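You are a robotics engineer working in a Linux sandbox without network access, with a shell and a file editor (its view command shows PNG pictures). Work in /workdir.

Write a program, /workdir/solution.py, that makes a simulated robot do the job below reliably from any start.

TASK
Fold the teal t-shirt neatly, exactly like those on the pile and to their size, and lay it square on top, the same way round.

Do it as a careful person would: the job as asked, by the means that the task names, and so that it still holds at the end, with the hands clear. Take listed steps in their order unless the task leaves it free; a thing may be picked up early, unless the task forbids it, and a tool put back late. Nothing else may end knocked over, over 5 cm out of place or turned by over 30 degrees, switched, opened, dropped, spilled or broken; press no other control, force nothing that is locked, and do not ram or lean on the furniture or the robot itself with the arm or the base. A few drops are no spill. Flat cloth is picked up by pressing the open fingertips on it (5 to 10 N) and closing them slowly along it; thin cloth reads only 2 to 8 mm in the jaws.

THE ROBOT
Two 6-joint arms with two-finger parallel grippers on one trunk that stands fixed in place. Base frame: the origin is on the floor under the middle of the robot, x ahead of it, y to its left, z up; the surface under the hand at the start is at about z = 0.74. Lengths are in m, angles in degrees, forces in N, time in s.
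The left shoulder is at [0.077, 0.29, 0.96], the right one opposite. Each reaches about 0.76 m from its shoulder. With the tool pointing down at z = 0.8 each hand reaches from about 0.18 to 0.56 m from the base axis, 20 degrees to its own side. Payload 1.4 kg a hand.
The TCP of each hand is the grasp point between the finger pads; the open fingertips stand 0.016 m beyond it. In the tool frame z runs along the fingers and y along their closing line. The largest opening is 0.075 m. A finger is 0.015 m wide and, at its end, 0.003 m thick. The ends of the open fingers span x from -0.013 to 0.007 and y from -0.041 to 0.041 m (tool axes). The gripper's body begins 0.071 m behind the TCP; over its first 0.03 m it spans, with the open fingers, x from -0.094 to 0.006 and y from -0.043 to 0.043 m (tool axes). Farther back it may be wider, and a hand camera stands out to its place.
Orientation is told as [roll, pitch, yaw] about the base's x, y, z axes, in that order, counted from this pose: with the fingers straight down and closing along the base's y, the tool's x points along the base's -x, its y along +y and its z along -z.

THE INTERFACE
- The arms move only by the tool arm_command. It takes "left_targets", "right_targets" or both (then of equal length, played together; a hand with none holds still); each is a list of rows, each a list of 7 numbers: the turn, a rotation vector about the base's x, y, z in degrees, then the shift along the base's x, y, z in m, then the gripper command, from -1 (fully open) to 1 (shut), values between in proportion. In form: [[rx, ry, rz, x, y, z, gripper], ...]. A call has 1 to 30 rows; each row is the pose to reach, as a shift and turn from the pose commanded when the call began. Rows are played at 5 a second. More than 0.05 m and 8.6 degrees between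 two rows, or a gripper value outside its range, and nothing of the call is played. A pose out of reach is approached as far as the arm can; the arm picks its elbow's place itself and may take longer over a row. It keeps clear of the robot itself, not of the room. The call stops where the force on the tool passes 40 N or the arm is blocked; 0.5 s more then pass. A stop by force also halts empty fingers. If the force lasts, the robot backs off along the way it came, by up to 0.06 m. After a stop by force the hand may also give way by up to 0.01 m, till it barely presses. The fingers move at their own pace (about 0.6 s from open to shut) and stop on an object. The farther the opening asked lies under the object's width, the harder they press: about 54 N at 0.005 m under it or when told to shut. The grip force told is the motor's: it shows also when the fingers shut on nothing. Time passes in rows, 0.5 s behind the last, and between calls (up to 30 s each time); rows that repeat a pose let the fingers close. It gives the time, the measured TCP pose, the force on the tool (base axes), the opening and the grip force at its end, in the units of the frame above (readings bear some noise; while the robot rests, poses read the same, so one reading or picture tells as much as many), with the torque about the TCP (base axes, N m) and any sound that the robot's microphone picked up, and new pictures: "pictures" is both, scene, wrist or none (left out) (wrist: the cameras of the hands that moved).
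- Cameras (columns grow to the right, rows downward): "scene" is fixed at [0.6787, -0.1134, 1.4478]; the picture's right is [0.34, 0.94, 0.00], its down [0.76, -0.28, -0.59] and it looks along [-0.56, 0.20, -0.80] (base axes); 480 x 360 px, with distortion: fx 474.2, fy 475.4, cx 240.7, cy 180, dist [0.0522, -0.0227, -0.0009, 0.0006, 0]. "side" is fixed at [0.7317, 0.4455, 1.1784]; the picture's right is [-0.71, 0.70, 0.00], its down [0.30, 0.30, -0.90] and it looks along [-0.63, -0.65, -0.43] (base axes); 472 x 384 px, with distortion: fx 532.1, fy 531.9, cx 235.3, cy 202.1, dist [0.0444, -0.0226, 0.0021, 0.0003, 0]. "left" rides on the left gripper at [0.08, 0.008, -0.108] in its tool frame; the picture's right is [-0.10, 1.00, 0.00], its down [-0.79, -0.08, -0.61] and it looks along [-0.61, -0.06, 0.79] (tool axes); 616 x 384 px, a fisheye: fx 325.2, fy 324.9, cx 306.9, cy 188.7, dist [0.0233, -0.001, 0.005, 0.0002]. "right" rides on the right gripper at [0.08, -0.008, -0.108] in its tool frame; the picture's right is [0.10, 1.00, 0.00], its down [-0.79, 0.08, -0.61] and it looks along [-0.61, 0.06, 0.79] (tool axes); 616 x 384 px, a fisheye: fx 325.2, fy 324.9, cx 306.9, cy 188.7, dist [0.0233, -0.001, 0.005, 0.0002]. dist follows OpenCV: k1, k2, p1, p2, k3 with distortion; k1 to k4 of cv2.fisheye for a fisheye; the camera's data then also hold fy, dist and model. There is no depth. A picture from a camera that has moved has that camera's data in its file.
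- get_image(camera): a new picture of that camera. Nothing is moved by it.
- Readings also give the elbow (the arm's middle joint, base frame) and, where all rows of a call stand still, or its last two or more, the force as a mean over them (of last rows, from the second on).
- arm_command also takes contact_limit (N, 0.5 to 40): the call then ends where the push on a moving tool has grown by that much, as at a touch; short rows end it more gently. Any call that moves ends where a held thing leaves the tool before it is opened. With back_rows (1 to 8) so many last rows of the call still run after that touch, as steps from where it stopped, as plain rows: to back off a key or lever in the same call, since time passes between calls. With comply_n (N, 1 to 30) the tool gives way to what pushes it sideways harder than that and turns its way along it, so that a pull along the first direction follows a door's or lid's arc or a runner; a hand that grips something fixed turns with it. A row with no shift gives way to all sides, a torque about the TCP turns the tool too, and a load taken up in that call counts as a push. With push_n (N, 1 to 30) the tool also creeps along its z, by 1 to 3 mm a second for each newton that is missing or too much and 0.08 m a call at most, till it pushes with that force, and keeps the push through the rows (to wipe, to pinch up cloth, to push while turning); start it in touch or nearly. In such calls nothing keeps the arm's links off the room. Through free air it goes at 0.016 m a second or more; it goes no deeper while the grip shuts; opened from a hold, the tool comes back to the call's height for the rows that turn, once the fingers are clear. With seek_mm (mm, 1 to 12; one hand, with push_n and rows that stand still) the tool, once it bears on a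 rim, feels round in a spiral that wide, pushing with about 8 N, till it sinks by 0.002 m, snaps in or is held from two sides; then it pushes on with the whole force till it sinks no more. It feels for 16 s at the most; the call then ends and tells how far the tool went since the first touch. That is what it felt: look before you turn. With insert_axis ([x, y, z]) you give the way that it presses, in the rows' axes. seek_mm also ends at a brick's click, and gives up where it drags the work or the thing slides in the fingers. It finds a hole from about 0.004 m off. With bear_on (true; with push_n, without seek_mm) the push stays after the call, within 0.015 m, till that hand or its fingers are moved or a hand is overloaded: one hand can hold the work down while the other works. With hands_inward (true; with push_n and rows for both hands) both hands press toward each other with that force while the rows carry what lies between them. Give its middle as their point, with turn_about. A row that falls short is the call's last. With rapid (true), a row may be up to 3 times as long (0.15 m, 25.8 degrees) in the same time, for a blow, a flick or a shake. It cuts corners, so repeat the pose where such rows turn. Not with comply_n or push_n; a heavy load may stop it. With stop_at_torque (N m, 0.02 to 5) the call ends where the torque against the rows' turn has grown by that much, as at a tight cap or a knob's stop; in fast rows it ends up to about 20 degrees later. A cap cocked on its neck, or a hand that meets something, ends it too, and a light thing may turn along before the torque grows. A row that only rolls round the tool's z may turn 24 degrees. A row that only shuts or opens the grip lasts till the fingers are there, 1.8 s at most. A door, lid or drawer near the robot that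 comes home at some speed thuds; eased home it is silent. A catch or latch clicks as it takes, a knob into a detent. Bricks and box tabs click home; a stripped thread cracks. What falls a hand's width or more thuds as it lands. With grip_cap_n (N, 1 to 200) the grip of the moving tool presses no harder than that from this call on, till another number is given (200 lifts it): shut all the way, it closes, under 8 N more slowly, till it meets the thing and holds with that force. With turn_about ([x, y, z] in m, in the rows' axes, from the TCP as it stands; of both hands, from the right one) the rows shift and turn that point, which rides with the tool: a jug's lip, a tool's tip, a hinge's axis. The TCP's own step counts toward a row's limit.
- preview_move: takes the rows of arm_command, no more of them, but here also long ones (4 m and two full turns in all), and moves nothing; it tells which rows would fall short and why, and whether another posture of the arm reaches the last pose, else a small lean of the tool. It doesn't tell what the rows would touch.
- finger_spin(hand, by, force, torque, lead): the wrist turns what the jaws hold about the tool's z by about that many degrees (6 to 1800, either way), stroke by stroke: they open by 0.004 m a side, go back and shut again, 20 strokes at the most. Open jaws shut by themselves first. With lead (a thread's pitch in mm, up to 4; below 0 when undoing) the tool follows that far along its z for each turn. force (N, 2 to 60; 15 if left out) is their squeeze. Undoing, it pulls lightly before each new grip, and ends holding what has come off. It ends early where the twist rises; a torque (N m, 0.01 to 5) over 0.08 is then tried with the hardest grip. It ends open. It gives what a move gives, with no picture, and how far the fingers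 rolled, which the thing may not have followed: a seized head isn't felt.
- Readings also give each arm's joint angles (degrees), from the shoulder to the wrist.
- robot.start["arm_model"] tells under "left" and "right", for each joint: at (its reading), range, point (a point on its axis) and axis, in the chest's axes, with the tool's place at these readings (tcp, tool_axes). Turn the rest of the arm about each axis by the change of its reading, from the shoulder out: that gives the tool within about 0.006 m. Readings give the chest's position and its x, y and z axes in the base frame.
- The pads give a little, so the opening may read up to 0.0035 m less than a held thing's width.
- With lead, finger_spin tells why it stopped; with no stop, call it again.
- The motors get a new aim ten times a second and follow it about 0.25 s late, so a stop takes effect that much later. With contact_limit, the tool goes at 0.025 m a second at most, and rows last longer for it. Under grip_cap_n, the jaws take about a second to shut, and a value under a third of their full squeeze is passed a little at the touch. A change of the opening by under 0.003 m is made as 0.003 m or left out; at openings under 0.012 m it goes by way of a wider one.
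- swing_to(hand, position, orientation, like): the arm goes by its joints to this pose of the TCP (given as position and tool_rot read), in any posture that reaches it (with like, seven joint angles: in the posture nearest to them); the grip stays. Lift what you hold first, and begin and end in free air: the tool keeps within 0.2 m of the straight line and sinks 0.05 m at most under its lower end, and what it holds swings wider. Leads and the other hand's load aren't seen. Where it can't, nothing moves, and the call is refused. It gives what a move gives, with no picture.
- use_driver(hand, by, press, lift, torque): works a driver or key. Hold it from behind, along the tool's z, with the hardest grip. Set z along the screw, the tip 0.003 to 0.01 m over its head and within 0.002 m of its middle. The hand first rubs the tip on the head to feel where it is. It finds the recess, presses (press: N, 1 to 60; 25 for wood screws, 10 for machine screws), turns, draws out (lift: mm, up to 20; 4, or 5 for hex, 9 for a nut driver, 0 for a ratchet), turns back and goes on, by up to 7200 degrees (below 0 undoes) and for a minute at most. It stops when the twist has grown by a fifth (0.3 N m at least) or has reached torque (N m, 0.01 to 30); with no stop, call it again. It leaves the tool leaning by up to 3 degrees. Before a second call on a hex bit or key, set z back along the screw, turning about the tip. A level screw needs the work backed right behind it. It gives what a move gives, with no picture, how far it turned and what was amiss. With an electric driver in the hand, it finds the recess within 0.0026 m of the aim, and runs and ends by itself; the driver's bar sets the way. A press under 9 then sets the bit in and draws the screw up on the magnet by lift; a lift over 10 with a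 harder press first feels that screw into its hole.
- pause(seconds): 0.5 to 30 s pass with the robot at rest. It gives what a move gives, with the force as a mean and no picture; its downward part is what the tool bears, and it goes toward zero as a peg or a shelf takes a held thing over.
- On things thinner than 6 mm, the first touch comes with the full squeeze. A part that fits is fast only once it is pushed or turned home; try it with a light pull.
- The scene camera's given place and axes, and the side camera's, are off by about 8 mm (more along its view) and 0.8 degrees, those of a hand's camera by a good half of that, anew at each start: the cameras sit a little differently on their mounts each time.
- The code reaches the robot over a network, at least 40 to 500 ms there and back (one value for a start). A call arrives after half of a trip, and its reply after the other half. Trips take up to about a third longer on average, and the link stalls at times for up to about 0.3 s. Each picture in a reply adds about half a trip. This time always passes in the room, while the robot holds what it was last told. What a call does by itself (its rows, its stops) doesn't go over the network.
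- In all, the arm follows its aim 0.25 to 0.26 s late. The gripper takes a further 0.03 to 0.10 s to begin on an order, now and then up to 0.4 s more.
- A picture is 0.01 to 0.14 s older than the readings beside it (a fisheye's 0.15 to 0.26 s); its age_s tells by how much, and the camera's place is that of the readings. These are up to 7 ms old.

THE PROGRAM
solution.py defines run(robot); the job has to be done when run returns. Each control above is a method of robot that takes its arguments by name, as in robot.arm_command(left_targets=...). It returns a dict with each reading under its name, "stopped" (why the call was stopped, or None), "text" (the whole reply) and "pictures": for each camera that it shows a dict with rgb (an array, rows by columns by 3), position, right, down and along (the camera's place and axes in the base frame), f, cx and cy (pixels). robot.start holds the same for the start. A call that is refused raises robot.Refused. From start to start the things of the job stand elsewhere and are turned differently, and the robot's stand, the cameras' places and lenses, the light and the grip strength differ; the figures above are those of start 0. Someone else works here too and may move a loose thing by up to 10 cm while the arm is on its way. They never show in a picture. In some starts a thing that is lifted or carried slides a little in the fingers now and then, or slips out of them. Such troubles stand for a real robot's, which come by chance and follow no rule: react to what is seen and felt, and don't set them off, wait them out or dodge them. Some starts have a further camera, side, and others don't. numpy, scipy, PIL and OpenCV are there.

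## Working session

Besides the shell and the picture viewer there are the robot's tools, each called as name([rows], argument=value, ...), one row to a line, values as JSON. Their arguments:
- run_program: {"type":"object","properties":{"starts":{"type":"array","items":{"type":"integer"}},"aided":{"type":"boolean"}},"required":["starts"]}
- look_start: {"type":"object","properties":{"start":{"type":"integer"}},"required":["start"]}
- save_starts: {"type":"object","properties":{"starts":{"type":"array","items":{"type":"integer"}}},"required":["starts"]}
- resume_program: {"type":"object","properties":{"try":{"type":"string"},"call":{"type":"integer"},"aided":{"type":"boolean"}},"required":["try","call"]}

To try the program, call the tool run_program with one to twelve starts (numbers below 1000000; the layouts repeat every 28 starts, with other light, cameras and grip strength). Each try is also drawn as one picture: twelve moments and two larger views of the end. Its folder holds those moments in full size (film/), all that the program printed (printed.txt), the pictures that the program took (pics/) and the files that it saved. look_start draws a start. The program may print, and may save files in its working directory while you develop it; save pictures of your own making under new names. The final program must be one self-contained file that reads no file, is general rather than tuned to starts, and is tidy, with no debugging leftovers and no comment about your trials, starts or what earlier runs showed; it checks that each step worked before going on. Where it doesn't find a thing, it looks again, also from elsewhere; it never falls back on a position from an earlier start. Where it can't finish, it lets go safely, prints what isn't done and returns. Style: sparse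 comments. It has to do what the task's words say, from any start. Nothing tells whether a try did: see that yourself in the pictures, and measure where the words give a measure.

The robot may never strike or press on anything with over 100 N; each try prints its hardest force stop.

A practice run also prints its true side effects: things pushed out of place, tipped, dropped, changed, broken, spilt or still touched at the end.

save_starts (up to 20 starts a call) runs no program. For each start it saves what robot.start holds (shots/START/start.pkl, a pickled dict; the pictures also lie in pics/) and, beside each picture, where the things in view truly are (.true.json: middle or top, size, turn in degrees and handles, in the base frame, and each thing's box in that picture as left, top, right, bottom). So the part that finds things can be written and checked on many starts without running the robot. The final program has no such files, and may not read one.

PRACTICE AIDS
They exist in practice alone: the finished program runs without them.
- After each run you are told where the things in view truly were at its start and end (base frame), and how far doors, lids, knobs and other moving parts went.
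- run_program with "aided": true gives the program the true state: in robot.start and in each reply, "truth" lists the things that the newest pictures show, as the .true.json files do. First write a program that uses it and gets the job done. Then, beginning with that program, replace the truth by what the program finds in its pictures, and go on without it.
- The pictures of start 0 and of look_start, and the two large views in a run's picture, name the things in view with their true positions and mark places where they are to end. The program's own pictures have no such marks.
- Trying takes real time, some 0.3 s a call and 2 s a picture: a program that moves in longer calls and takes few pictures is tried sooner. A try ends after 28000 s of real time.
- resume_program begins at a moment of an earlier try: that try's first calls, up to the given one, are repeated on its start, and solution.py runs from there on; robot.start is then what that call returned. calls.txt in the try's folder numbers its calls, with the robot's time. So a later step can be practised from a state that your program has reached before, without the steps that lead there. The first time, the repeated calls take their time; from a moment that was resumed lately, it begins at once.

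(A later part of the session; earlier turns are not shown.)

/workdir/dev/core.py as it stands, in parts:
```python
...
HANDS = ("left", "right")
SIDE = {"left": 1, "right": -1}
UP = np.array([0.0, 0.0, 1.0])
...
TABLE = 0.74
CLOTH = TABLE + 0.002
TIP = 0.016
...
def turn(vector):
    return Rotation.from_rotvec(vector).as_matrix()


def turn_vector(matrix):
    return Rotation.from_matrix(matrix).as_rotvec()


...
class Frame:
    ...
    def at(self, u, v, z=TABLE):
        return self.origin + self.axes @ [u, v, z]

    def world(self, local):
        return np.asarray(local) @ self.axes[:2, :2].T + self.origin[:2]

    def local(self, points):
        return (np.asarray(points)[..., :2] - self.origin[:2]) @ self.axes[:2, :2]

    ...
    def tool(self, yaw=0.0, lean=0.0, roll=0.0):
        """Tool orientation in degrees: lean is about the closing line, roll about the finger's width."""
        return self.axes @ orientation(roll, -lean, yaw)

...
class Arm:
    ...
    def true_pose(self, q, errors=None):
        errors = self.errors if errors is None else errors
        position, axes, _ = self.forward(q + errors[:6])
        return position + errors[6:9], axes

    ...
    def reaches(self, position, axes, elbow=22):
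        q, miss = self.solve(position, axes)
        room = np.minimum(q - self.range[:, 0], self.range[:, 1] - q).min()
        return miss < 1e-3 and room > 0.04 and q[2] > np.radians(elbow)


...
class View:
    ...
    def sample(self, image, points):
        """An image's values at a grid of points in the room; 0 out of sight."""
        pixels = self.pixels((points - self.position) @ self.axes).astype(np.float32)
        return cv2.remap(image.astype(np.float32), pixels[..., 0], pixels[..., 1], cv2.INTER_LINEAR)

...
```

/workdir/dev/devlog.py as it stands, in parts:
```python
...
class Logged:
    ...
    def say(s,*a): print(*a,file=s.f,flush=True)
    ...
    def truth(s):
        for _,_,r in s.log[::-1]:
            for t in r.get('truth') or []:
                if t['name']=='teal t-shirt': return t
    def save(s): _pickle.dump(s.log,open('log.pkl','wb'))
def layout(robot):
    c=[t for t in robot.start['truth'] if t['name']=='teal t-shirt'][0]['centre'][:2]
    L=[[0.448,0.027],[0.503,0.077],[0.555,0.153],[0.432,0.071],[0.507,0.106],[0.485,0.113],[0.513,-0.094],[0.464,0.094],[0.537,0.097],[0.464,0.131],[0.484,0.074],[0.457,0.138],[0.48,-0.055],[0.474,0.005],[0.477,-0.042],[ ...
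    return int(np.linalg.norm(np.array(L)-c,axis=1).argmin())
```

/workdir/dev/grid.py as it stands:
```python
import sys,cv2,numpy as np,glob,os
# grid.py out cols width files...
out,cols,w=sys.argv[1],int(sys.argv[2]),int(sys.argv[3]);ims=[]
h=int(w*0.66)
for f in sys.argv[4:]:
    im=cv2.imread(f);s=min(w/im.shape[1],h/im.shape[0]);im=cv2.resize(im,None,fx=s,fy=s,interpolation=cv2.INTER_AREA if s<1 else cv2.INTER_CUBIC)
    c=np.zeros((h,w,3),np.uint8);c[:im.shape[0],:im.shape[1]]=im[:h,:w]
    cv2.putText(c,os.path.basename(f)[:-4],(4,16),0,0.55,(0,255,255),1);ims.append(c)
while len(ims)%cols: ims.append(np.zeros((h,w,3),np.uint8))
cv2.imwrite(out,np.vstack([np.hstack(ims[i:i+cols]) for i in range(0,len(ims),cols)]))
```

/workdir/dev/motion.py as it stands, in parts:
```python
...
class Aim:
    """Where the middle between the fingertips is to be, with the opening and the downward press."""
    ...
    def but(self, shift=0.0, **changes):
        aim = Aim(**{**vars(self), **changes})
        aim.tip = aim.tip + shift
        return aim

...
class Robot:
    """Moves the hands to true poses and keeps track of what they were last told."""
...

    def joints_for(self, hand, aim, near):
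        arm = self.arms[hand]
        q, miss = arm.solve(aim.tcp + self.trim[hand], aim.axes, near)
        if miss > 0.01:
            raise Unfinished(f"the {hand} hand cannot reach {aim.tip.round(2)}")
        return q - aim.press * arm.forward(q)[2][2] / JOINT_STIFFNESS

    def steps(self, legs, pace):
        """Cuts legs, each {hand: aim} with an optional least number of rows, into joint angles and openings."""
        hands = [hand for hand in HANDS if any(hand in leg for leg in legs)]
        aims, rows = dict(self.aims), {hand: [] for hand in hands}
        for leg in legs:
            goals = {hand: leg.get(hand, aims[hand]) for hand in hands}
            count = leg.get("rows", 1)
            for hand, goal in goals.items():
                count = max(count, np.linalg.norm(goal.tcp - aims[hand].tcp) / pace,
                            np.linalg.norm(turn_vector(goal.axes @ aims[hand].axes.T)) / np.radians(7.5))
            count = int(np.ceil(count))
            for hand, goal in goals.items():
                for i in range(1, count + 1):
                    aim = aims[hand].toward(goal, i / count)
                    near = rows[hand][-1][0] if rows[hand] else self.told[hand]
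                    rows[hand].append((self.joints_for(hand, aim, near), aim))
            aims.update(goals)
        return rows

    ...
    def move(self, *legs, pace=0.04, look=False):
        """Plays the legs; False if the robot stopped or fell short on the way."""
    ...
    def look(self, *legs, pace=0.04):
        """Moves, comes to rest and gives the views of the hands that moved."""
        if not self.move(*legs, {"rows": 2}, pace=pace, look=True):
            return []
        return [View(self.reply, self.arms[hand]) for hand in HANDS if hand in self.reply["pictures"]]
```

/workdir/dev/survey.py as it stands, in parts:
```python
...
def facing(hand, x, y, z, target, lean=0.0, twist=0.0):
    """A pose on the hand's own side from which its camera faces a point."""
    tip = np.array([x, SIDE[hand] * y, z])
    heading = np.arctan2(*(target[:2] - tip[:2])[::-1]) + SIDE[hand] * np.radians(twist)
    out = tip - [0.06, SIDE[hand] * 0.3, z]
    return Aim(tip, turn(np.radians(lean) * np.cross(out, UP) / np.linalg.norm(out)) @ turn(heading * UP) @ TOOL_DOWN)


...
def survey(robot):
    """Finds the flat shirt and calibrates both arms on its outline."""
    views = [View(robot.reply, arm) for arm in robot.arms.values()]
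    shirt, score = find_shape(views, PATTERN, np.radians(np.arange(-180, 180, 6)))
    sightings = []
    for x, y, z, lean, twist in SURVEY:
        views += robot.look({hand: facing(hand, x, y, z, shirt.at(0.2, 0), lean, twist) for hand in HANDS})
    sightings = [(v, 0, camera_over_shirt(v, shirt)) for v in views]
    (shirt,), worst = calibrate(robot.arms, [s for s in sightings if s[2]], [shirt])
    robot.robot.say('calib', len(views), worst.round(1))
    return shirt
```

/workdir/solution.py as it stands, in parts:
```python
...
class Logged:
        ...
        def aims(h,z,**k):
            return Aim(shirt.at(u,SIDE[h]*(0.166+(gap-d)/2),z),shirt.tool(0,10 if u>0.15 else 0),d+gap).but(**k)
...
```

run_program(starts=[13,19,21,22], aided=true)

```text
start 13: the program crashed; ended at 14 s after 6 calls; force stops 0; side effects: none; picture: runs/007_start13/film.png
truly, at the start (base frame, m): teal t-shirt middle [0.474, 0.005, 0.742], its own corners (two of the hem, then the upper outer ends) [[0.231, -0.144, 0.742], [0.255, 0.188, 0.742], [0.607, 0.249, 0.743], [0.57, -0.255, 0.743]], the middle of its top edge [0.676, -0.009, 0.742], 100% lying open; folded teal t-shirt middle [0.479, -0.452, 0.792], turned -64.0 degrees; folded teal t-shirt middle [0.489, -0.453, 0.771], turned -63.0 degrees; folded teal t-shirt middle [0.481, -0.451, 0.75], turned -65.0 degrees
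truly, at the end (base frame, m): teal t-shirt middle [0.474, 0.005, 0.742], its own corners (two of the hem, then the upper outer ends) [[0.231, -0.144, 0.742], [0.255, 0.188, 0.742], [0.607, 0.249, 0.743], [0.57, -0.255, 0.743]], the middle of its top edge [0.676, -0.009, 0.742], 100% lying open; folded teal t-shirt middle [0.479, -0.452, 0.792], turned -64.0 degrees; folded teal t-shirt middle [0.489, -0.453, 0.771], turned -63.0 degrees; folded teal t-shirt middle [0.481, -0.451, 0.75], turned -65.0 degrees
Traceback (most recent call last):
  File "solution.py", line 502, in run
    try: experiment(raw)
         ~~~~~~~~~~^^^^^
  File "solution.py", line 511, in experiment
    views=robot.look({h:aims(h,TABLE+0.05) for h in HANDS})
  File "solution.py", line 441, in look
    if not self.move(*legs, {"rows": 2}, pace=pace, look=True):
           ~~~~~~~~~^^^^^^^^^^^^^^^^^^^^^^^^^^^^^^^^^^^^^^^^^^
  File "solution.py", line 429, in move
    self.reply = self.robot.arm_command(**self.targets(part), **pictures)
                 ~~~~~~~~~~~~~~~~~~~~~~^^^^^^^^^^^^^^^^^^^^^^^^^^^^^^^^^^
  File "solution.py", line 479, in call
    t=_time.time();r=getattr(s.r,name)(**kw);s.n+=1;s.log.append((name,kw,r))
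                     ~~~~~~~~~~~~~~~~~^^^^^^
Refused: row 1 steps farther than a row can; nothing moved

start 19: the program ran to its end; ended at 54 s after 21 calls; force stops 0; side effects: none; picture: runs/007_start19/film.png
truly, at the start (base frame, m): teal t-shirt middle [0.486, -0.007, 0.742], its own corners (two of the hem, then the upper outer ends) [[0.239, -0.149, 0.742], [0.273, 0.182, 0.742], [0.626, 0.233, 0.743], [0.575, -0.27, 0.743]], the middle of its top edge [0.688, -0.027, 0.742], 100% lying open; folded teal t-shirt middle [0.295, -0.397, 0.792], turned -90.0 degrees; folded teal t-shirt middle [0.308, -0.398, 0.771], turned -89.0 degrees; folded teal t-shirt middle [0.3, -0.395, 0.75], turned -91.0 degrees
truly, at the end (base frame, m): teal t-shirt middle [0.482, 0.0, 0.742], its own corners (two of the hem, then the upper outer ends) [[0.238, -0.138, 0.742], [0.281, 0.192, 0.742], [0.604, 0.233, 0.742], [0.567, -0.262, 0.742]], the middle of its top edge [0.682, -0.02, 0.742], 100% lying open; folded teal t-shirt middle [0.295, -0.397, 0.792], turned -90.0 degrees; folded teal t-shirt middle [0.308, -0.398, 0.771], turned -89.0 degrees; folded teal t-shirt middle [0.3, -0.395, 0.75], turned -91.0 degrees

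start 21: the program ran to its end; ended at 53 s after 21 calls; force stops 0; side effects: none; picture: runs/007_start21/film.png
truly, at the start (base frame, m): teal t-shirt middle [0.516, 0.046, 0.742], its own corners (two of the hem, then the upper outer ends) [[0.282, -0.117, 0.742], [0.287, 0.215, 0.742], [0.635, 0.296, 0.743], [0.627, -0.208, 0.743]], the middle of its top edge [0.719, 0.043, 0.742], 100% lying open; folded teal t-shirt middle [0.482, -0.425, 0.792], turned -104.0 degrees; folded teal t-shirt middle [0.491, -0.435, 0.771], turned -103.0 degrees; folded teal t-shirt middle [0.486, -0.427, 0.75], turned -105.0 degrees
truly, at the end (base frame, m): teal t-shirt middle [0.509, 0.044, 0.743], its own corners (two of the hem, then the upper outer ends) [[0.291, -0.121, 0.742], [0.294, 0.212, 0.742], [0.612, 0.292, 0.741], [0.61, -0.205, 0.741]], the middle of its top edge [0.708, 0.043, 0.742], 100% lying open; folded teal t-shirt middle [0.482, -0.425, 0.792], turned -104.0 degrees; folded teal t-shirt middle [0.491, -0.435, 0.771], turned -103.0 degrees; folded teal t-shirt middle [0.486, -0.427, 0.75], turned -105.0 degrees

start 22: the program crashed; ended at 13 s after 6 calls; force stops 0; side effects: none; picture: runs/007_start22/film.png
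truly, at the start (base frame, m): teal t-shirt middle [0.519, 0.052, 0.742], its own corners (two of the hem, then the upper outer ends) [[0.304, -0.134, 0.742], [0.274, 0.197, 0.742], [0.609, 0.313, 0.743], [0.656, -0.189, 0.743]], the middle of its top edge [0.721, 0.071, 0.742], 100% lying open; folded teal t-shirt middle [0.488, -0.308, 0.792], turned -85.0 degrees; folded teal t-shirt middle [0.5, -0.304, 0.771], turned -84.0 degrees; folded teal t-shirt middle [0.494, -0.301, 0.75], turned -87.0 degrees
truly, at the end (base frame, m): teal t-shirt middle [0.519, 0.052, 0.742], its own corners (two of the hem, then the upper outer ends) [[0.304, -0.134, 0.742], [0.274, 0.197, 0.742], [0.609, 0.313, 0.743], [0.656, -0.189, 0.743]], the middle of its top edge [0.721, 0.071, 0.742], 100% lying open; folded teal t-shirt middle [0.488, -0.308, 0.792], turned -85.0 degrees; folded teal t-shirt middle [0.5, -0.304, 0.771], turned -84.0 degrees; folded teal t-shirt middle [0.494, -0.301, 0.75], turned -87.0 degrees
Traceback (most recent call last):
  File "solution.py", line 502, in run
    try: experiment(raw)
         ~~~~~~~~~~^^^^^
  File "solution.py", line 511, in experiment
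    views=robot.look({h:aims(h,TABLE+0.05) for h in HANDS})
  File "solution.py", line 441, in look
    if not self.move(*legs, {"rows": 2}, pace=pace, look=True):
           ~~~~~~~~~^^^^^^^^^^^^^^^^^^^^^^^^^^^^^^^^^^^^^^^^^^
  File "solution.py", line 429, in move
    self.reply = self.robot.arm_command(**self.targets(part), **pictures)
                 ~~~~~~~~~~~~~~~~~~~~~~^^^^^^^^^^^^^^^^^^^^^^^^^^^^^^^^^^
  File "solution.py", line 479, in call
    t=_time.time();r=getattr(s.r,name)(**kw);s.n+=1;s.log.append((name,kw,r))
                     ~~~~~~~~~~~~~~~~~^^^^^^
Refused: row 1 steps farther than a row can; nothing moved
```

```bash
cd /workdir/dev; cut -c1-260 ../runs/007_start19/trace.txt; P=../runs/007_start21/pics; grep -E "held|tips|moved" ../runs/007_start21/trace.txt | cut -c1-200;  python3 grid.py /tmp/g.png 4 450 $(ls $P/*_right.png | tail -n +7) 
```

```text
#1 arm_command t=2.4 wall 3  | l n8 [0.273, 0.139, 0.995] F[3, -1, 2] w74.9 g0 | r n8 [0.271, -0.141, 0.994] F[0, -1, -1] w74.9 g0
#2 arm_command t=4.7 wall 3  | l n6 [0.301, 0.109, 0.879] F[-1, 0, 1] w74.9 g0 | r n6 [0.301, -0.108, 0.882] F[-2, 0, 1] w74.9 g0
#3 arm_command t=7.8 wall 3  | l n10 [0.399, 0.271, 0.915] F[-2, 0, -1] w74.9 g0 | r n10 [0.4, -0.27, 0.918] F[-2, 0, 0] w74.9 g0
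#4 arm_command t=10.6 wall 3  | l n8 [0.541, 0.241, 0.916] F[-2, 0, 0] w74.9 g0 | r n8 [0.542, -0.239, 0.919] F[-2, 0, 0] w74.9 g0
#5 arm_command t=13.7 wall 3  | l n10 [0.268, 0.201, 0.916] F[1, -1, 1] w74.9 g0 | r n10 [0.269, -0.201, 0.916] F[2, 1, 2] w74.9 g0
calib 12 [1.7 1.7 1.6 1.5 1.5 1.4 3.4 3.2 4.9 5.8 1.9 2.4]
#6 arm_command t=18.2 wall 4  | l n11 [0.334, 0.172, 0.809] F[-2, 0, 1] w22.0 g0 | r n11 [0.299, -0.151, 0.81] F[-2, 0, 0] w22.0 g0
moved 0.001557995737452316
#7 arm_command t=20.6 wall 7  | l n6 [0.335, 0.171, 0.758] F[0, 0, 2] w22.0 g0 | r n6 [0.299, -0.15, 0.759] F[-1, 0, 1] w22.0 g0
tips [array([0.0616, 0.1656]), array([ 0.0595, -0.1663])] [np.float64(0.7401557264703943), np.float64(0.740051959680909)]
#8 arm_command t=23.3 wall 16  | l n8 [0.333, 0.165, 0.758] F[-1, 2, 2] w0.0 g43 | r n8 [0.299, -0.144, 0.757] F[-1, 0, 1] w0.0 g42
#9 arm_command t=25.2 wall 7  | l n4 [0.328, 0.152, 0.78] F[0, 0, -1] w0.0 g42 | r n4 [0.299, -0.132, 0.781] F[1, 0, -1] w0.0 g42
held 0.012 [0.0, 0.0] {'name': 'teal t-shirt', 'centre': [0.485, -0.004, 0.742], 'corners': [[0.57, -0.267, 0.742], [0.626, 0.233, 0.741], [0.273, 0.186, 0.743], [0.238, -0.143, 0.742]], 'top_z': 0.747, 'own_corners': [[0.238, -0.143, 0.742], [0.273, 0.186, 0.
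#10 arm_command t=27.9 wall 2  | l n7 [0.329, 0.164, 0.805] F[-3, 1, 0] w30.1 g0 | r n7 [0.296, -0.143, 0.806] F[-1, 0, -3] w30.1 g0
#11 arm_command t=29.5 wall 3  | l n4 [0.402, 0.161, 0.81] F[-3, 1, 1] w30.1 g0 | r n4 [0.369, -0.154, 0.812] F[-3, -1, 1] w30.1 g0
moved 0.007488631503866976
#12 arm_command t=31.9 wall 6  | l n6 [0.399, 0.164, 0.758] F[-1, -1, 2] w30.1 g0 | r n6 [0.365, -0.15, 0.759] F[0, 1, 1] w30.1 g0
tips [array([0.1315, 0.1604]), array([ 0.132 , -0.1619])] [np.float64(0.7398094622093139), np.float64(0.7403363879479671)]
#13 arm_command t=34.6 wall 16  | l n8 [0.396, 0.155, 0.758] F[-3, 2, 1] w0.0 g42 | r n8 [0.363, -0.139, 0.758] F[-2, -1, 2] w0.0 g14
#14 arm_command t=36.5 wall 8  | l n4 [0.393, 0.143, 0.78] F[0, 0, -1] w0.0 g42 | r n4 [0.363, -0.129, 0.78] F[0, 0, -1] w0.0 g14
held 0.02 [0.0, 0.0] {'name': 'teal t-shirt', 'centre': [0.484, -0.002, 0.742], 'corners': [[0.569, -0.265, 0.742], [0.627, 0.234, 0.742], [0.275, 0.188, 0.743], [0.237, -0.141, 0.742]], 'top_z': 0.747, 'own_corners': [[0.237, -0.141, 0.742], [0.275, 0.188, 0.
#15 arm_command t=39.3 wall 2  | l n7 [0.393, 0.154, 0.806] F[2, -1, -2] w30.1 g0 | r n7 [0.361, -0.138, 0.805] F[-1, 0, -2] w30.1 g0
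#16 arm_command t=41.0 wall 3  | l n4 [0.46, 0.153, 0.813] F[-4, 1, 1] w39.5 g0 | r n4 [0.427, -0.148, 0.815] F[-3, 0, 0] w39.9 g0
moved 0.0049288820985278585
#17 arm_command t=43.4 wall 5  | l n6 [0.464, 0.155, 0.76] F[-1, 1, 2] w39.5 g0 | r n6 [0.429, -0.15, 0.76] F[0, 0, 1] w39.9 g0
tips [array([0.1958, 0.1556]), array([ 0.1966, -0.1572])] [np.float64(0.7396004704688216), np.float64(0.739498902857391)]
#18 arm_command t=46.1 wall 18  | l n8 [0.464, 0.142, 0.76] F[-1, 2, 2] w3.8 g19 | r n8 [0.429, -0.136, 0.76] F[-2, -2, 2] w1.0 g0
#19 arm_command t=48.0 wall 15  | l n4 [0.46, 0.129, 0.779] F[1, 0, 0] w3.8 g19 | r n4 [0.431, -0.122, 0.779] F[-1, 1, -1] w1.0 g0
held 0.03 [0.0038, 0.001] {'name': 'teal t-shirt', 'centre': [0.482, -0.001, 0.743], 'corners': [[0.567, -0.262, 0.742], [0.603, 0.233, 0.742], [0.28, 0.192, 0.744], [0.238, -0.138, 0.742]], 'top_z': 0.771, 'own_corners': [[0.238, -0.138, 0.742], [0.28, 0.192,
#20 arm_command t=50.7 wall 15  | l n7 [0.463, 0.137, 0.806] F[0, 0, -2] w30.1 g0 | r n7 [0.43, -0.132, 0.805] F[0, 1, -1] w29.7 g0
#21 arm_command t=53.3 wall 3  | l n9 [0.282, 0.132, 0.919] F[2, 0, 1] w74.9 g0 | r n9 [0.279, -0.136, 0.92] F[2, 1, 0] w74.9 g0
moved 0.0021742659173319377
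tips [array([0.0621, 0.1642]), array([ 0.0592, -0.1667])] [np.float64(0.7387066954325867), np.float64(0.7390212651033363)]
held 0.012 [0.0, 0.0] {'name': 'teal t-shirt', 'centre': [0.515, 0.046, 0.742], 'corners': [[0.283, -0.116, 0.742], [0.626, -0.208, 0.742], [0.633, 0.296, 0.742], [0.287, 0.213, 0.744]], 'top_z': 0.74
moved 0.010630470020811009
tips [array([0.1316, 0.1604]), array([ 0.1304, -0.1633])] [np.float64(0.7381269573837342), np.float64(0.7379070122223568)]
held 0.02 [0.0, 0.0] {'name': 'teal t-shirt', 'centre': [0.513, 0.044, 0.742], 'corners': [[0.284, -0.116, 0.742], [0.625, -0.208, 0.742], [0.628, 0.295, 0.742], [0.291, 0.212, 0.744]], 'top_z': 0.748
moved 0.007045030398179631
tips [array([0.1938, 0.1559]), array([ 0.1949, -0.1575])] [np.float64(0.7380554139125309), np.float64(0.7385450968459882)]
held 0.03 [0.002, 0.0037] {'name': 'teal t-shirt', 'centre': [0.509, 0.044, 0.743], 'corners': [[0.29, -0.12, 0.742], [0.609, -0.205, 0.742], [0.61, 0.291, 0.742], [0.293, 0.212, 0.743]], 'top_z': 0.7
```

View /tmp/g.png

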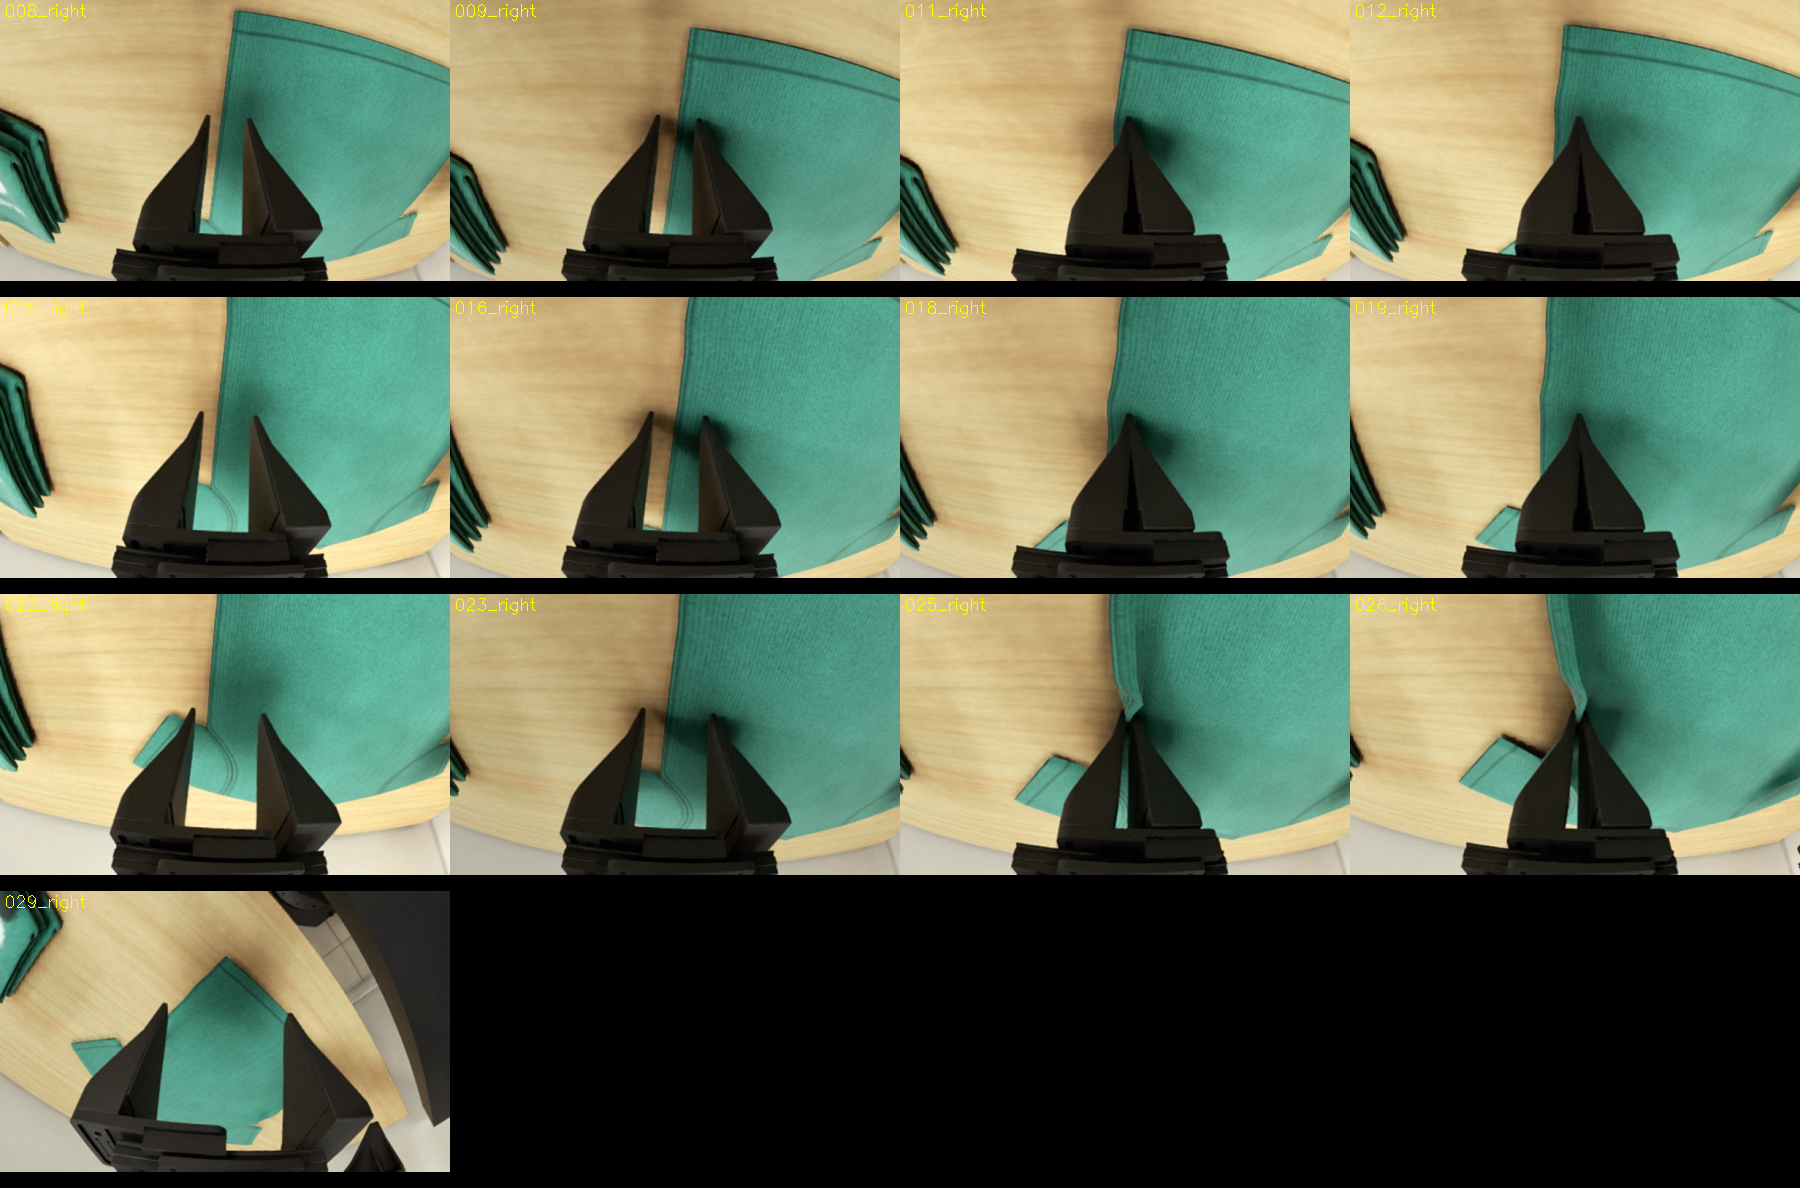

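```bash
cd /workdir/dev; python3 - <<'E'
s=open('motion.py').read()
s=s.replace('''    def joints_for(self, hand, aim, near):''','''    def recalibrated(self):
        for hand, arm in self.arms.items():
            position, axes = arm.true_pose(self.told[hand])
            self.aims[hand] = self.aims[hand].but(tip=position + TIP * axes[:, 2], axes=axes)

    def joints_for(self, hand, aim, near):''')
open('motion.py','w').write(s)
s=open('survey.py').read()
s=s.replace("    robot.robot.say('calib'","    robot.recalibrated()\n    robot.robot.say('calib'")
open('survey.py','w').write(s)
s=open('devlog.py').read()
s+='''
def topview(views,frame,name,z=CLOTH,lines=()):
    u,v=np.meshgrid(np.arange(0.50,-0.06,-0.001),np.arange(0.28,-0.28,-0.001),indexing='ij')
    P=np.dstack([frame.world(np.dstack([u,v])),np.full_like(u,z)]);ims=[]
    for w in views:
        im=w.sample(w.rgb,P).astype(np.uint8)[:,:,::-1].copy()
        for l in lines: cv2.polylines(im,[np.int32(np.c_[280-np.array(l)[:,1]*1000,500-np.array(l)[:,0]*1000])],True,(0,0,255),1)
        ims.append(im)
    cv2.imwrite(name+'.png',np.hstack(ims))
def tr(raw,frame,tag=''):
    t=raw.truth()
    if t: raw.say('TRUTH',tag,{k:((frame.local(np.array(v))*1000).round().astype(int).tolist() if k in('own_corners','neck') else v) for k,v in t.items() if k not in('name','corners','box')})
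def run(raw):
    raw=Logged(raw);np.set_printoptions(suppress=True,linewidth=200,precision=4)
    try: experiment(raw)
    except Exception:
        import traceback;raw.say(traceback.format_exc());print(traceback.format_exc()[-300:])
    finally: raw.save()
'''
open('devlog.py','w').write(s)
E
cat > e3.py <<'E'

def other(h): return 'right' if h=='left' else 'left'
def least_lean(arm,frame,points,yaw=0,roll=0):
    for lean in range(0,46,3):
        if all(arm.reaches(Aim(p,frame.tool(yaw,lean,roll)).tcp,frame.tool(yaw,lean,roll)) for p in points): return lean
    return 45
def pinch(robot,grips,force=6,rows=4):
    # grips: hand -> (inner finger point, outward direction, span, axes)
    op={h:Aim(p+o*w/2,R,w) for h,(p,o,w,R) in grips.items()}
    shut={h:Aim(p+o*0.002,R,0,force) for h,(p,o,w,R) in grips.items()}
    robot.move({h:a.but(UP*0.04) for h,a in op.items()},{**{h:a.but(UP*0.006) for h,a in op.items()},'rows':2},{**{h:a.but(press=force) for h,a in op.items()},'rows':2},{'rows':1},{**shut,'rows':rows},{'rows':2},look=True)
    return {h:a.but(press=0) for h,a in shut.items()}
def fold_side(robot,shirt,far,P):
    s=SIDE[far];near=other(far);d=P['d'];vf=P['vf']
    spots={near:(P['uh'],0.1665-d),far:(0.315,0.248-d)}
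    out=s*shirt.axes[:,1];grips={};lean={}
    for h,(u,v) in spots.items():
        lean[h]=least_lean(robot.arms[h],shirt,[shirt.at(u,s*v),shirt.at(u,s*(2*vf-v-0.03))])
        grips[h]=(shirt.at(u,s*v,TABLE+0.001+0.005*np.sin(np.radians(lean[h]))),out,d+0.008,shirt.tool(0,lean[h]))
    robot.robot.say('lean',lean)
    robot.move({h:Aim(p+UP*0.08,R,w) for h,(p,o,w,R) in grips.items()})
    held=pinch(robot,grips)
    legs=[]
    for phi in np.linspace(0,np.pi,11)[1:]:
        leg={}
        for h,(u,v) in spots.items():
            r=v-vf;t=phi/np.pi
            roll=s*P['roll']*t if h==near else 0
            leg[h]=Aim(shirt.at(u,s*(vf+r*np.cos(phi)),TABLE+0.002+P['h']*r*np.sin(phi)+0.012*min(1,t*4)),turn(np.radians(roll)*shirt.axes[:,0])@held[h].axes,0)
        legs.append(leg)
    robot.move(*legs[:5],look=True);robot.robot.get_image(camera='scene')
    robot.move(*legs[5:],look=True);robot.robot.get_image(camera='scene')
    end=legs[-1]
    robot.move({**{h:a.but(-out*0.018,opening=0.04) for h,a in end.items()},'rows':2},{h:a.but(-out*0.035+UP*0.012,opening=0.04) for h,a in end.items()},{h:a.but(-out*0.04+UP*0.08,opening=0.04) for h,a in end.items()},look=True)
def overview(robot,shirt):
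    return robot.look({h:facing(h,0.29,0.12,0.97,shirt.at(0.2,0)) for h in HANDS})
def experiment(raw):
    P=dict(d=0.036,vf=0.088,uh=0.04,h=0.8,roll=0)
    P.update({13:{},19:dict(roll=40),14:dict(roll=40,h=0.5),22:dict(uh=0.07,d=0.032,roll=20)}[layout(raw)])
    robot=Robot(raw);shirt=survey(robot)
    box=[[0,.0945],[.44,.0945],[.44,-.0945],[0,-.0945]]
    for far in HANDS:
        fold_side(robot,shirt,far,P)
        topview(overview(robot,shirt),shirt,'top_'+far,lines=[box]);tr(raw,shirt)
E
cat core.py motion.py survey.py devlog.py e3.py > ../solution.py
```

```text
(no output)
```

run_program(starts=[13,19,14,22], aided=true)

```text
start 13: the program ran to its end; ended at 20 s after 8 calls; force stops 0; side effects: prize tee is still touched; picture: runs/008_start13/film.png
truly, at the start (base frame, m): teal t-shirt middle [0.474, 0.005, 0.742], its own corners (two of the hem, then the upper outer ends) [[0.231, -0.144, 0.742], [0.255, 0.188, 0.742], [0.607, 0.249, 0.743], [0.57, -0.255, 0.743]], the middle of its top edge [0.676, -0.009, 0.742], 100% lying open; folded teal t-shirt middle [0.479, -0.452, 0.792], turned -64.0 degrees; folded teal t-shirt middle [0.489, -0.453, 0.771], turned -63.0 degrees; folded teal t-shirt middle [0.481, -0.451, 0.75], turned -65.0 degrees
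truly, at the end (base frame, m): teal t-shirt middle [0.472, 0.019, 0.743], its own corners (two of the hem, then the upper outer ends) [[0.228, -0.128, 0.742], [0.263, 0.178, 0.746], [0.588, 0.253, 0.748], [0.568, -0.241, 0.743]], the middle of its top edge [0.673, 0.005, 0.742], 100% lying open
))
                     ~~~~~~~~~~~~~~~~~^^^^^^
           ~~~~~~~~~~~~^^
Refused: row 1 steps farther than a row can; nothing moved

start 19: the program ran to its end; ended at 18 s after 6 calls; force stops 0; side effects: none; picture: runs/008_start19/film.png
truly, at the start (base frame, m): teal t-shirt middle [0.486, -0.007, 0.742], its own corners (two of the hem, then the upper outer ends) [[0.239, -0.149, 0.742], [0.273, 0.182, 0.742], [0.626, 0.233, 0.743], [0.575, -0.27, 0.743]], the middle of its top edge [0.688, -0.027, 0.742], 100% lying open; folded teal t-shirt middle [0.295, -0.397, 0.792], turned -90.0 degrees; folded teal t-shirt middle [0.308, -0.398, 0.771], turned -89.0 degrees; folded teal t-shirt middle [0.3, -0.395, 0.75], turned -91.0 degrees
truly, at the end (base frame, m): teal t-shirt middle [0.486, -0.007, 0.742], its own corners (two of the hem, then the upper outer ends) [[0.239, -0.149, 0.742], [0.273, 0.182, 0.742], [0.626, 0.233, 0.743], [0.575, -0.27, 0.743]], the middle of its top edge [0.688, -0.027, 0.742], 100% lying open
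ws[hand].append((self.joints_for(hand, aim, near), aim))
                       ~~~~~~~~~~~~~~~^^^^^^^^^^^^^^^^^
  File "solution.py", line 393, in joints_for
    raise Unfinished(f"the {hand} hand cannot reach {aim.tip.round(2)}")
<run_path>.Unfinished: the right hand cannot reach [0.3  0.17 0.78]

start 14: the program ran to its end; ended at 26 s after 11 calls; force stops 0; side effects: none; picture: runs/008_start14/film.png
truly, at the start (base frame, m): teal t-shirt middle [0.477, -0.042, 0.742], its own corners (two of the hem, then the upper outer ends) [[0.26, -0.227, 0.742], [0.232, 0.105, 0.742], [0.571, 0.219, 0.743], [0.613, -0.284, 0.743]], the middle of its top edge [0.679, -0.025, 0.742], 100% lying open; folded teal t-shirt middle [0.459, -0.471, 0.792], turned -96.0 degrees; folded teal t-shirt middle [0.469, -0.478, 0.771], turned -95.0 degrees; folded teal t-shirt middle [0.463, -0.474, 0.75], turned -98.0 degrees
truly, at the end (base frame, m): teal t-shirt middle [0.477, -0.042, 0.742], its own corners (two of the hem, then the upper outer ends) [[0.26, -0.227, 0.742], [0.232, 0.105, 0.742], [0.571, 0.219, 0.743], [0.613, -0.284, 0.743]], the middle of its top edge [0.679, -0.025, 0.742], 100% lying open
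[hand].append((self.joints_for(hand, aim, near), aim))
                       ~~~~~~~~~~~~~~~^^^^^^^^^^^^^^^^^
  File "solution.py", line 393, in joints_for
    raise Unfinished(f"the {hand} hand cannot reach {aim.tip.round(2)}")
<run_path>.Unfinished: the left hand cannot reach [ 0.56 -0.11  0.83]

start 22: the program ran to its end; ended at 16 s after 6 calls; force stops 0; side effects: none; picture: runs/008_start22/film.png
truly, at the start (base frame, m): teal t-shirt middle [0.519, 0.052, 0.742], its own corners (two of the hem, then the upper outer ends) [[0.304, -0.134, 0.742], [0.274, 0.197, 0.742], [0.609, 0.313, 0.743], [0.656, -0.189, 0.743]], the middle of its top edge [0.721, 0.071, 0.742], 100% lying open; folded teal t-shirt middle [0.488, -0.308, 0.792], turned -85.0 degrees; folded teal t-shirt middle [0.5, -0.304, 0.771], turned -84.0 degrees; folded teal t-shirt middle [0.494, -0.301, 0.75], turned -87.0 degrees
truly, at the end (base frame, m): teal t-shirt middle [0.519, 0.052, 0.742], its own corners (two of the hem, then the upper outer ends) [[0.304, -0.134, 0.742], [0.274, 0.197, 0.742], [0.609, 0.313, 0.743], [0.656, -0.189, 0.743]], the middle of its top edge [0.721, 0.071, 0.742], 100% lying open
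ws[hand].append((self.joints_for(hand, aim, near), aim))
                       ~~~~~~~~~~~~~~~^^^^^^^^^^^^^^^^^
  File "solution.py", line 393, in joints_for
    raise Unfinished(f"the {hand} hand cannot reach {aim.tip.round(2)}")
<run_path>.Unfinished: the right hand cannot reach [0.34 0.18 0.8 ]
```

```bash
cd /workdir/dev; for s in 13 14; do grep -v -E "^ +(File|try|~|\^)" ../runs/008_start$s/trace.txt | tail -n +7 | cut -c1-230 | head -14; done; P=../runs/008_start14/pics; python3 grid.py /tmp/g.png 3 560 $(ls $P/*.png | tail -n 6) ../runs/008_start13/film/11*.png ../runs/008_start14/film/11*.png
```

```text
lean {'right': 0, 'left': 33}
#6 arm_command t=16.7 wall 2  | l n10 [0.56, 0.21, 0.846] F[-5, 1, 0] w44.0 g0 | r n10 [0.292, 0.173, 0.849] F[-3, -7, 0] w43.7 g0
#7 arm_command t=20.1 wall 16  | l n13 [0.558, 0.222, 0.759] F[-3, 2, 6] w1.9 g57 | r n13 [0.278, 0.159, 0.745] F[3, 8, 3] w4.1 g9
Traceback (most recent call last):
Refused: row 1 steps farther than a row can; nothing moved

lean {'right': 0, 'left': 45}
#6 arm_command t=18.9 wall 2  | l n11 [0.528, 0.173, 0.845] F[-5, 2, 1] w44.2 g0 | r n11 [0.274, 0.069, 0.847] F[-1, -3, -1] w44.0 g0
      ! right hand out of reach, approached as far as the arm can: row 11 (row 11: the arm would meet the other arm; short by 0.012 m and 2.0 degrees)
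#7 arm_command t=20.0 wall 2  | l n13 [0.534, 0.184, 0.83] F[1, 0, 3] w44.2 g0 | r n13 [0.273, 0.073, 0.839] F[-2, -3, 0] w44.0 g0
      ! right hand out of reach, approached as far as the arm can: row 1 (row 1: the arm would meet the other arm; short by 0.019 m and 1.0 degrees)
#8 arm_command t=22.3 wall 3  | l n6 [0.57, 0.052, 0.93] F[-5, 3, -1] w0.0 g44 | r n6 [0.278, 0.036, 0.788] F[2, 4, -2] w0.0 g39
#9 get_image t=None wall 1 
      ! taken
#10 arm_command t=24.9 wall 3  | l n5 [0.58, -0.07, 0.869] F[-3, 4, 0] w0.0 g44 | r n5 [0.286, -0.011, 0.77] F[-1, 0, 1] w0.0 g38
#11 get_image t=None wall 1 
      ! taken
Traceback (most recent call last):
```

View /tmp/g.png

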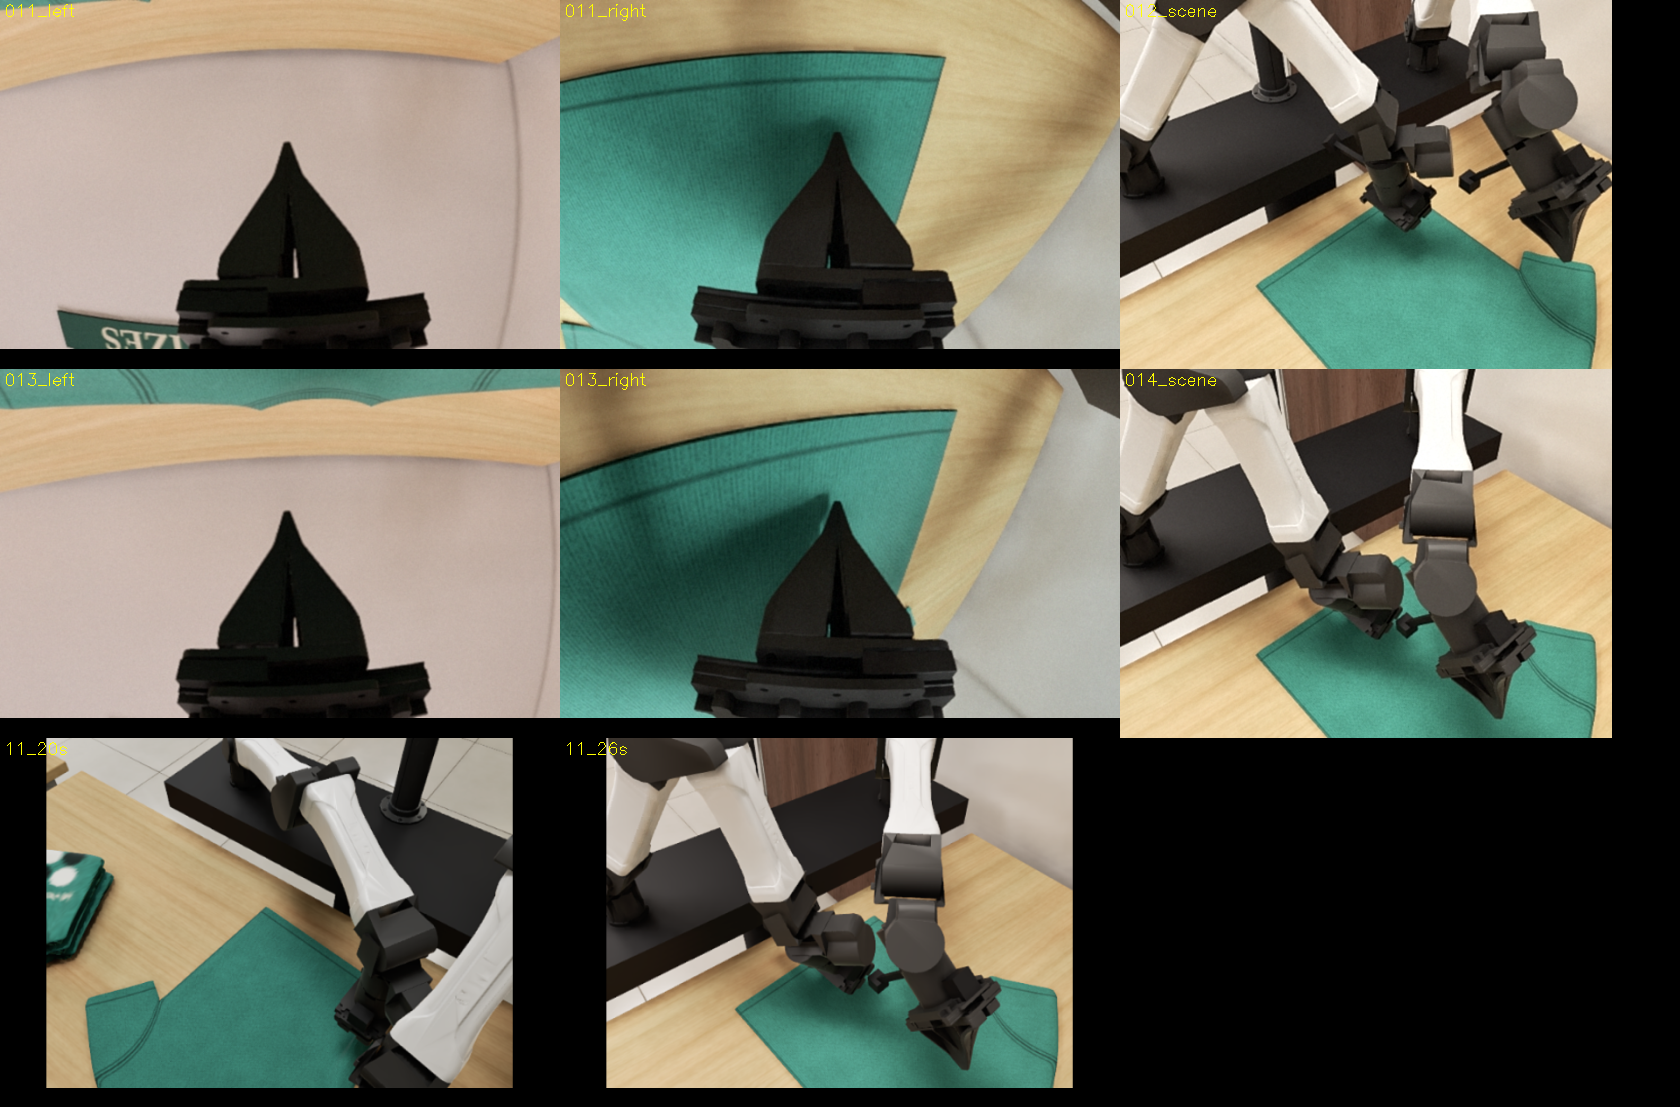

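```bash
cd /workdir/dev; python3 - <<'E'
s=open('motion.py').read()
s=s.replace('''                            np.linalg.norm(turn_vector(goal.axes @ aims[hand].axes.T)) / np.radians(7.5))''','''                            np.linalg.norm(turn_vector(goal.axes @ aims[hand].axes.T)) / np.radians(7.5)
                            + abs(goal.press - aims[hand].press) / 3.5)''')
open('motion.py','w').write(s)
E
cat > e4.py <<'E'

def other(h): return 'right' if h=='left' else 'left'
def ok(arm,p,R): return arm.reaches(Aim(p,R).tcp,R)
def least_lean(arm,frame,points,yaw=0,roll=0):
    for lean in range(0,46,3):
        if all(ok(arm,p,frame.tool(yaw,lean,roll)) for p in points): return lean
    return 45
def stretch(arm,p,R):
    out=(p-arm.points[0])*[1,1,0];ax=np.cross(out,UP)/np.linalg.norm(out)
    for a in range(0,60,3):
        if ok(arm,p,turn(np.radians(a)*ax)@R): break
    return turn(np.radians(a)*ax)@R
def pinch(robot,grips,force=6,rows=4):
    op={h:Aim(p+o*w/2,R,w) for h,(p,o,w,R) in grips.items()}
    shut={h:Aim(p+o*0.002,R,0,force) for h,(p,o,w,R) in grips.items()}
    robot.move({h:a.but(UP*0.04) for h,a in op.items()},{**{h:a.but(UP*0.006) for h,a in op.items()},'rows':2},{**{h:a.but(press=force) for h,a in op.items()},'rows':2},{'rows':1},{**shut,'rows':rows},{'rows':2},look=True)
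    return {h:a.but(press=0) for h,a in shut.items()}
def fold_one(robot,shirt,h,u,ve,P,roll=0):
    s=SIDE[h];d=P['d'];vf=P['vf'];v=ve-d;out=s*shirt.axes[:,1];arm=robot.arms[h];r=v-vf
    lean=least_lean(arm,shirt,[shirt.at(u,s*v),shirt.at(u,s*(vf-r/2))])
    R=shirt.tool(0,lean);p=shirt.at(u,s*v,TABLE+0.001+0.005*np.sin(np.radians(lean)))
    robot.move({h:Aim(p+UP*0.08,R,d+0.008)})
    pinch(robot,{h:(p,out,d+0.008,R)})
    R1=stretch(arm,shirt.at(u,s*(vf-r-0.04),TABLE+0.03),turn(np.radians(s*roll)*shirt.axes[:,0])@R)
    robot.robot.say('lean',lean,np.degrees(turn_vector(R1@R.T)))
    legs=[]
    for t in np.linspace(0,1,11)[1:]:
        phi=t*np.pi
        legs.append({h:Aim(shirt.at(u,s*(vf+r*np.cos(phi)),TABLE+0.002+P['h']*r*np.sin(phi)+0.012*min(1,t*4)),turn(t*turn_vector(R1@R.T))@R,0)})
    robot.move(*legs[:5]);robot.robot.get_image(camera=other(h))
    robot.move(*legs[5:]);robot.robot.get_image(camera=other(h))
    a=legs[-1][h]
    robot.move({h:a.but(-out*0.018,opening=0.04),'rows':2},{h:a.but(-out*0.035+UP*0.012,opening=0.04)},{h:a.but(-out*0.02+UP*0.08,opening=0.04)})
def overview(robot,shirt):
    return robot.look({h:facing(h,0.29,0.17,0.97,shirt.at(0.2,0)) for h in HANDS})
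def experiment(raw):
    P=dict(d=0.036,vf=0.088,h=0.8)
    spots={0:[(0.315,0.248),(0.275,0.223)],13:[(0.21,0.166),(0.14,0.166)],17:[(0.27,0.22),(0.33,0.257)],19:[(0.04,0.166),(0.36,0.22)]}[layout(raw)]
    robot=Robot(raw);shirt=survey(robot)
    if layout(raw)==17:P['h']=0.5
    box=[[0,.0945],[.44,.0945],[.44,-.0945],[0,-.0945]]
    views=[]
    for h,(u,ve) in zip(HANDS,spots):
        robot.move({other(h):facing(other(h),0.33,0.27,0.93,shirt.at(0.2,0))})
        fold_one(robot,shirt,h,u,ve,P)
        views+=overview(robot,shirt);tr(raw,shirt)
    topview(views,shirt,'top',lines=[box])
E
cat core.py motion.py survey.py devlog.py e4.py > ../solution.py
```

```text
(no output)
```

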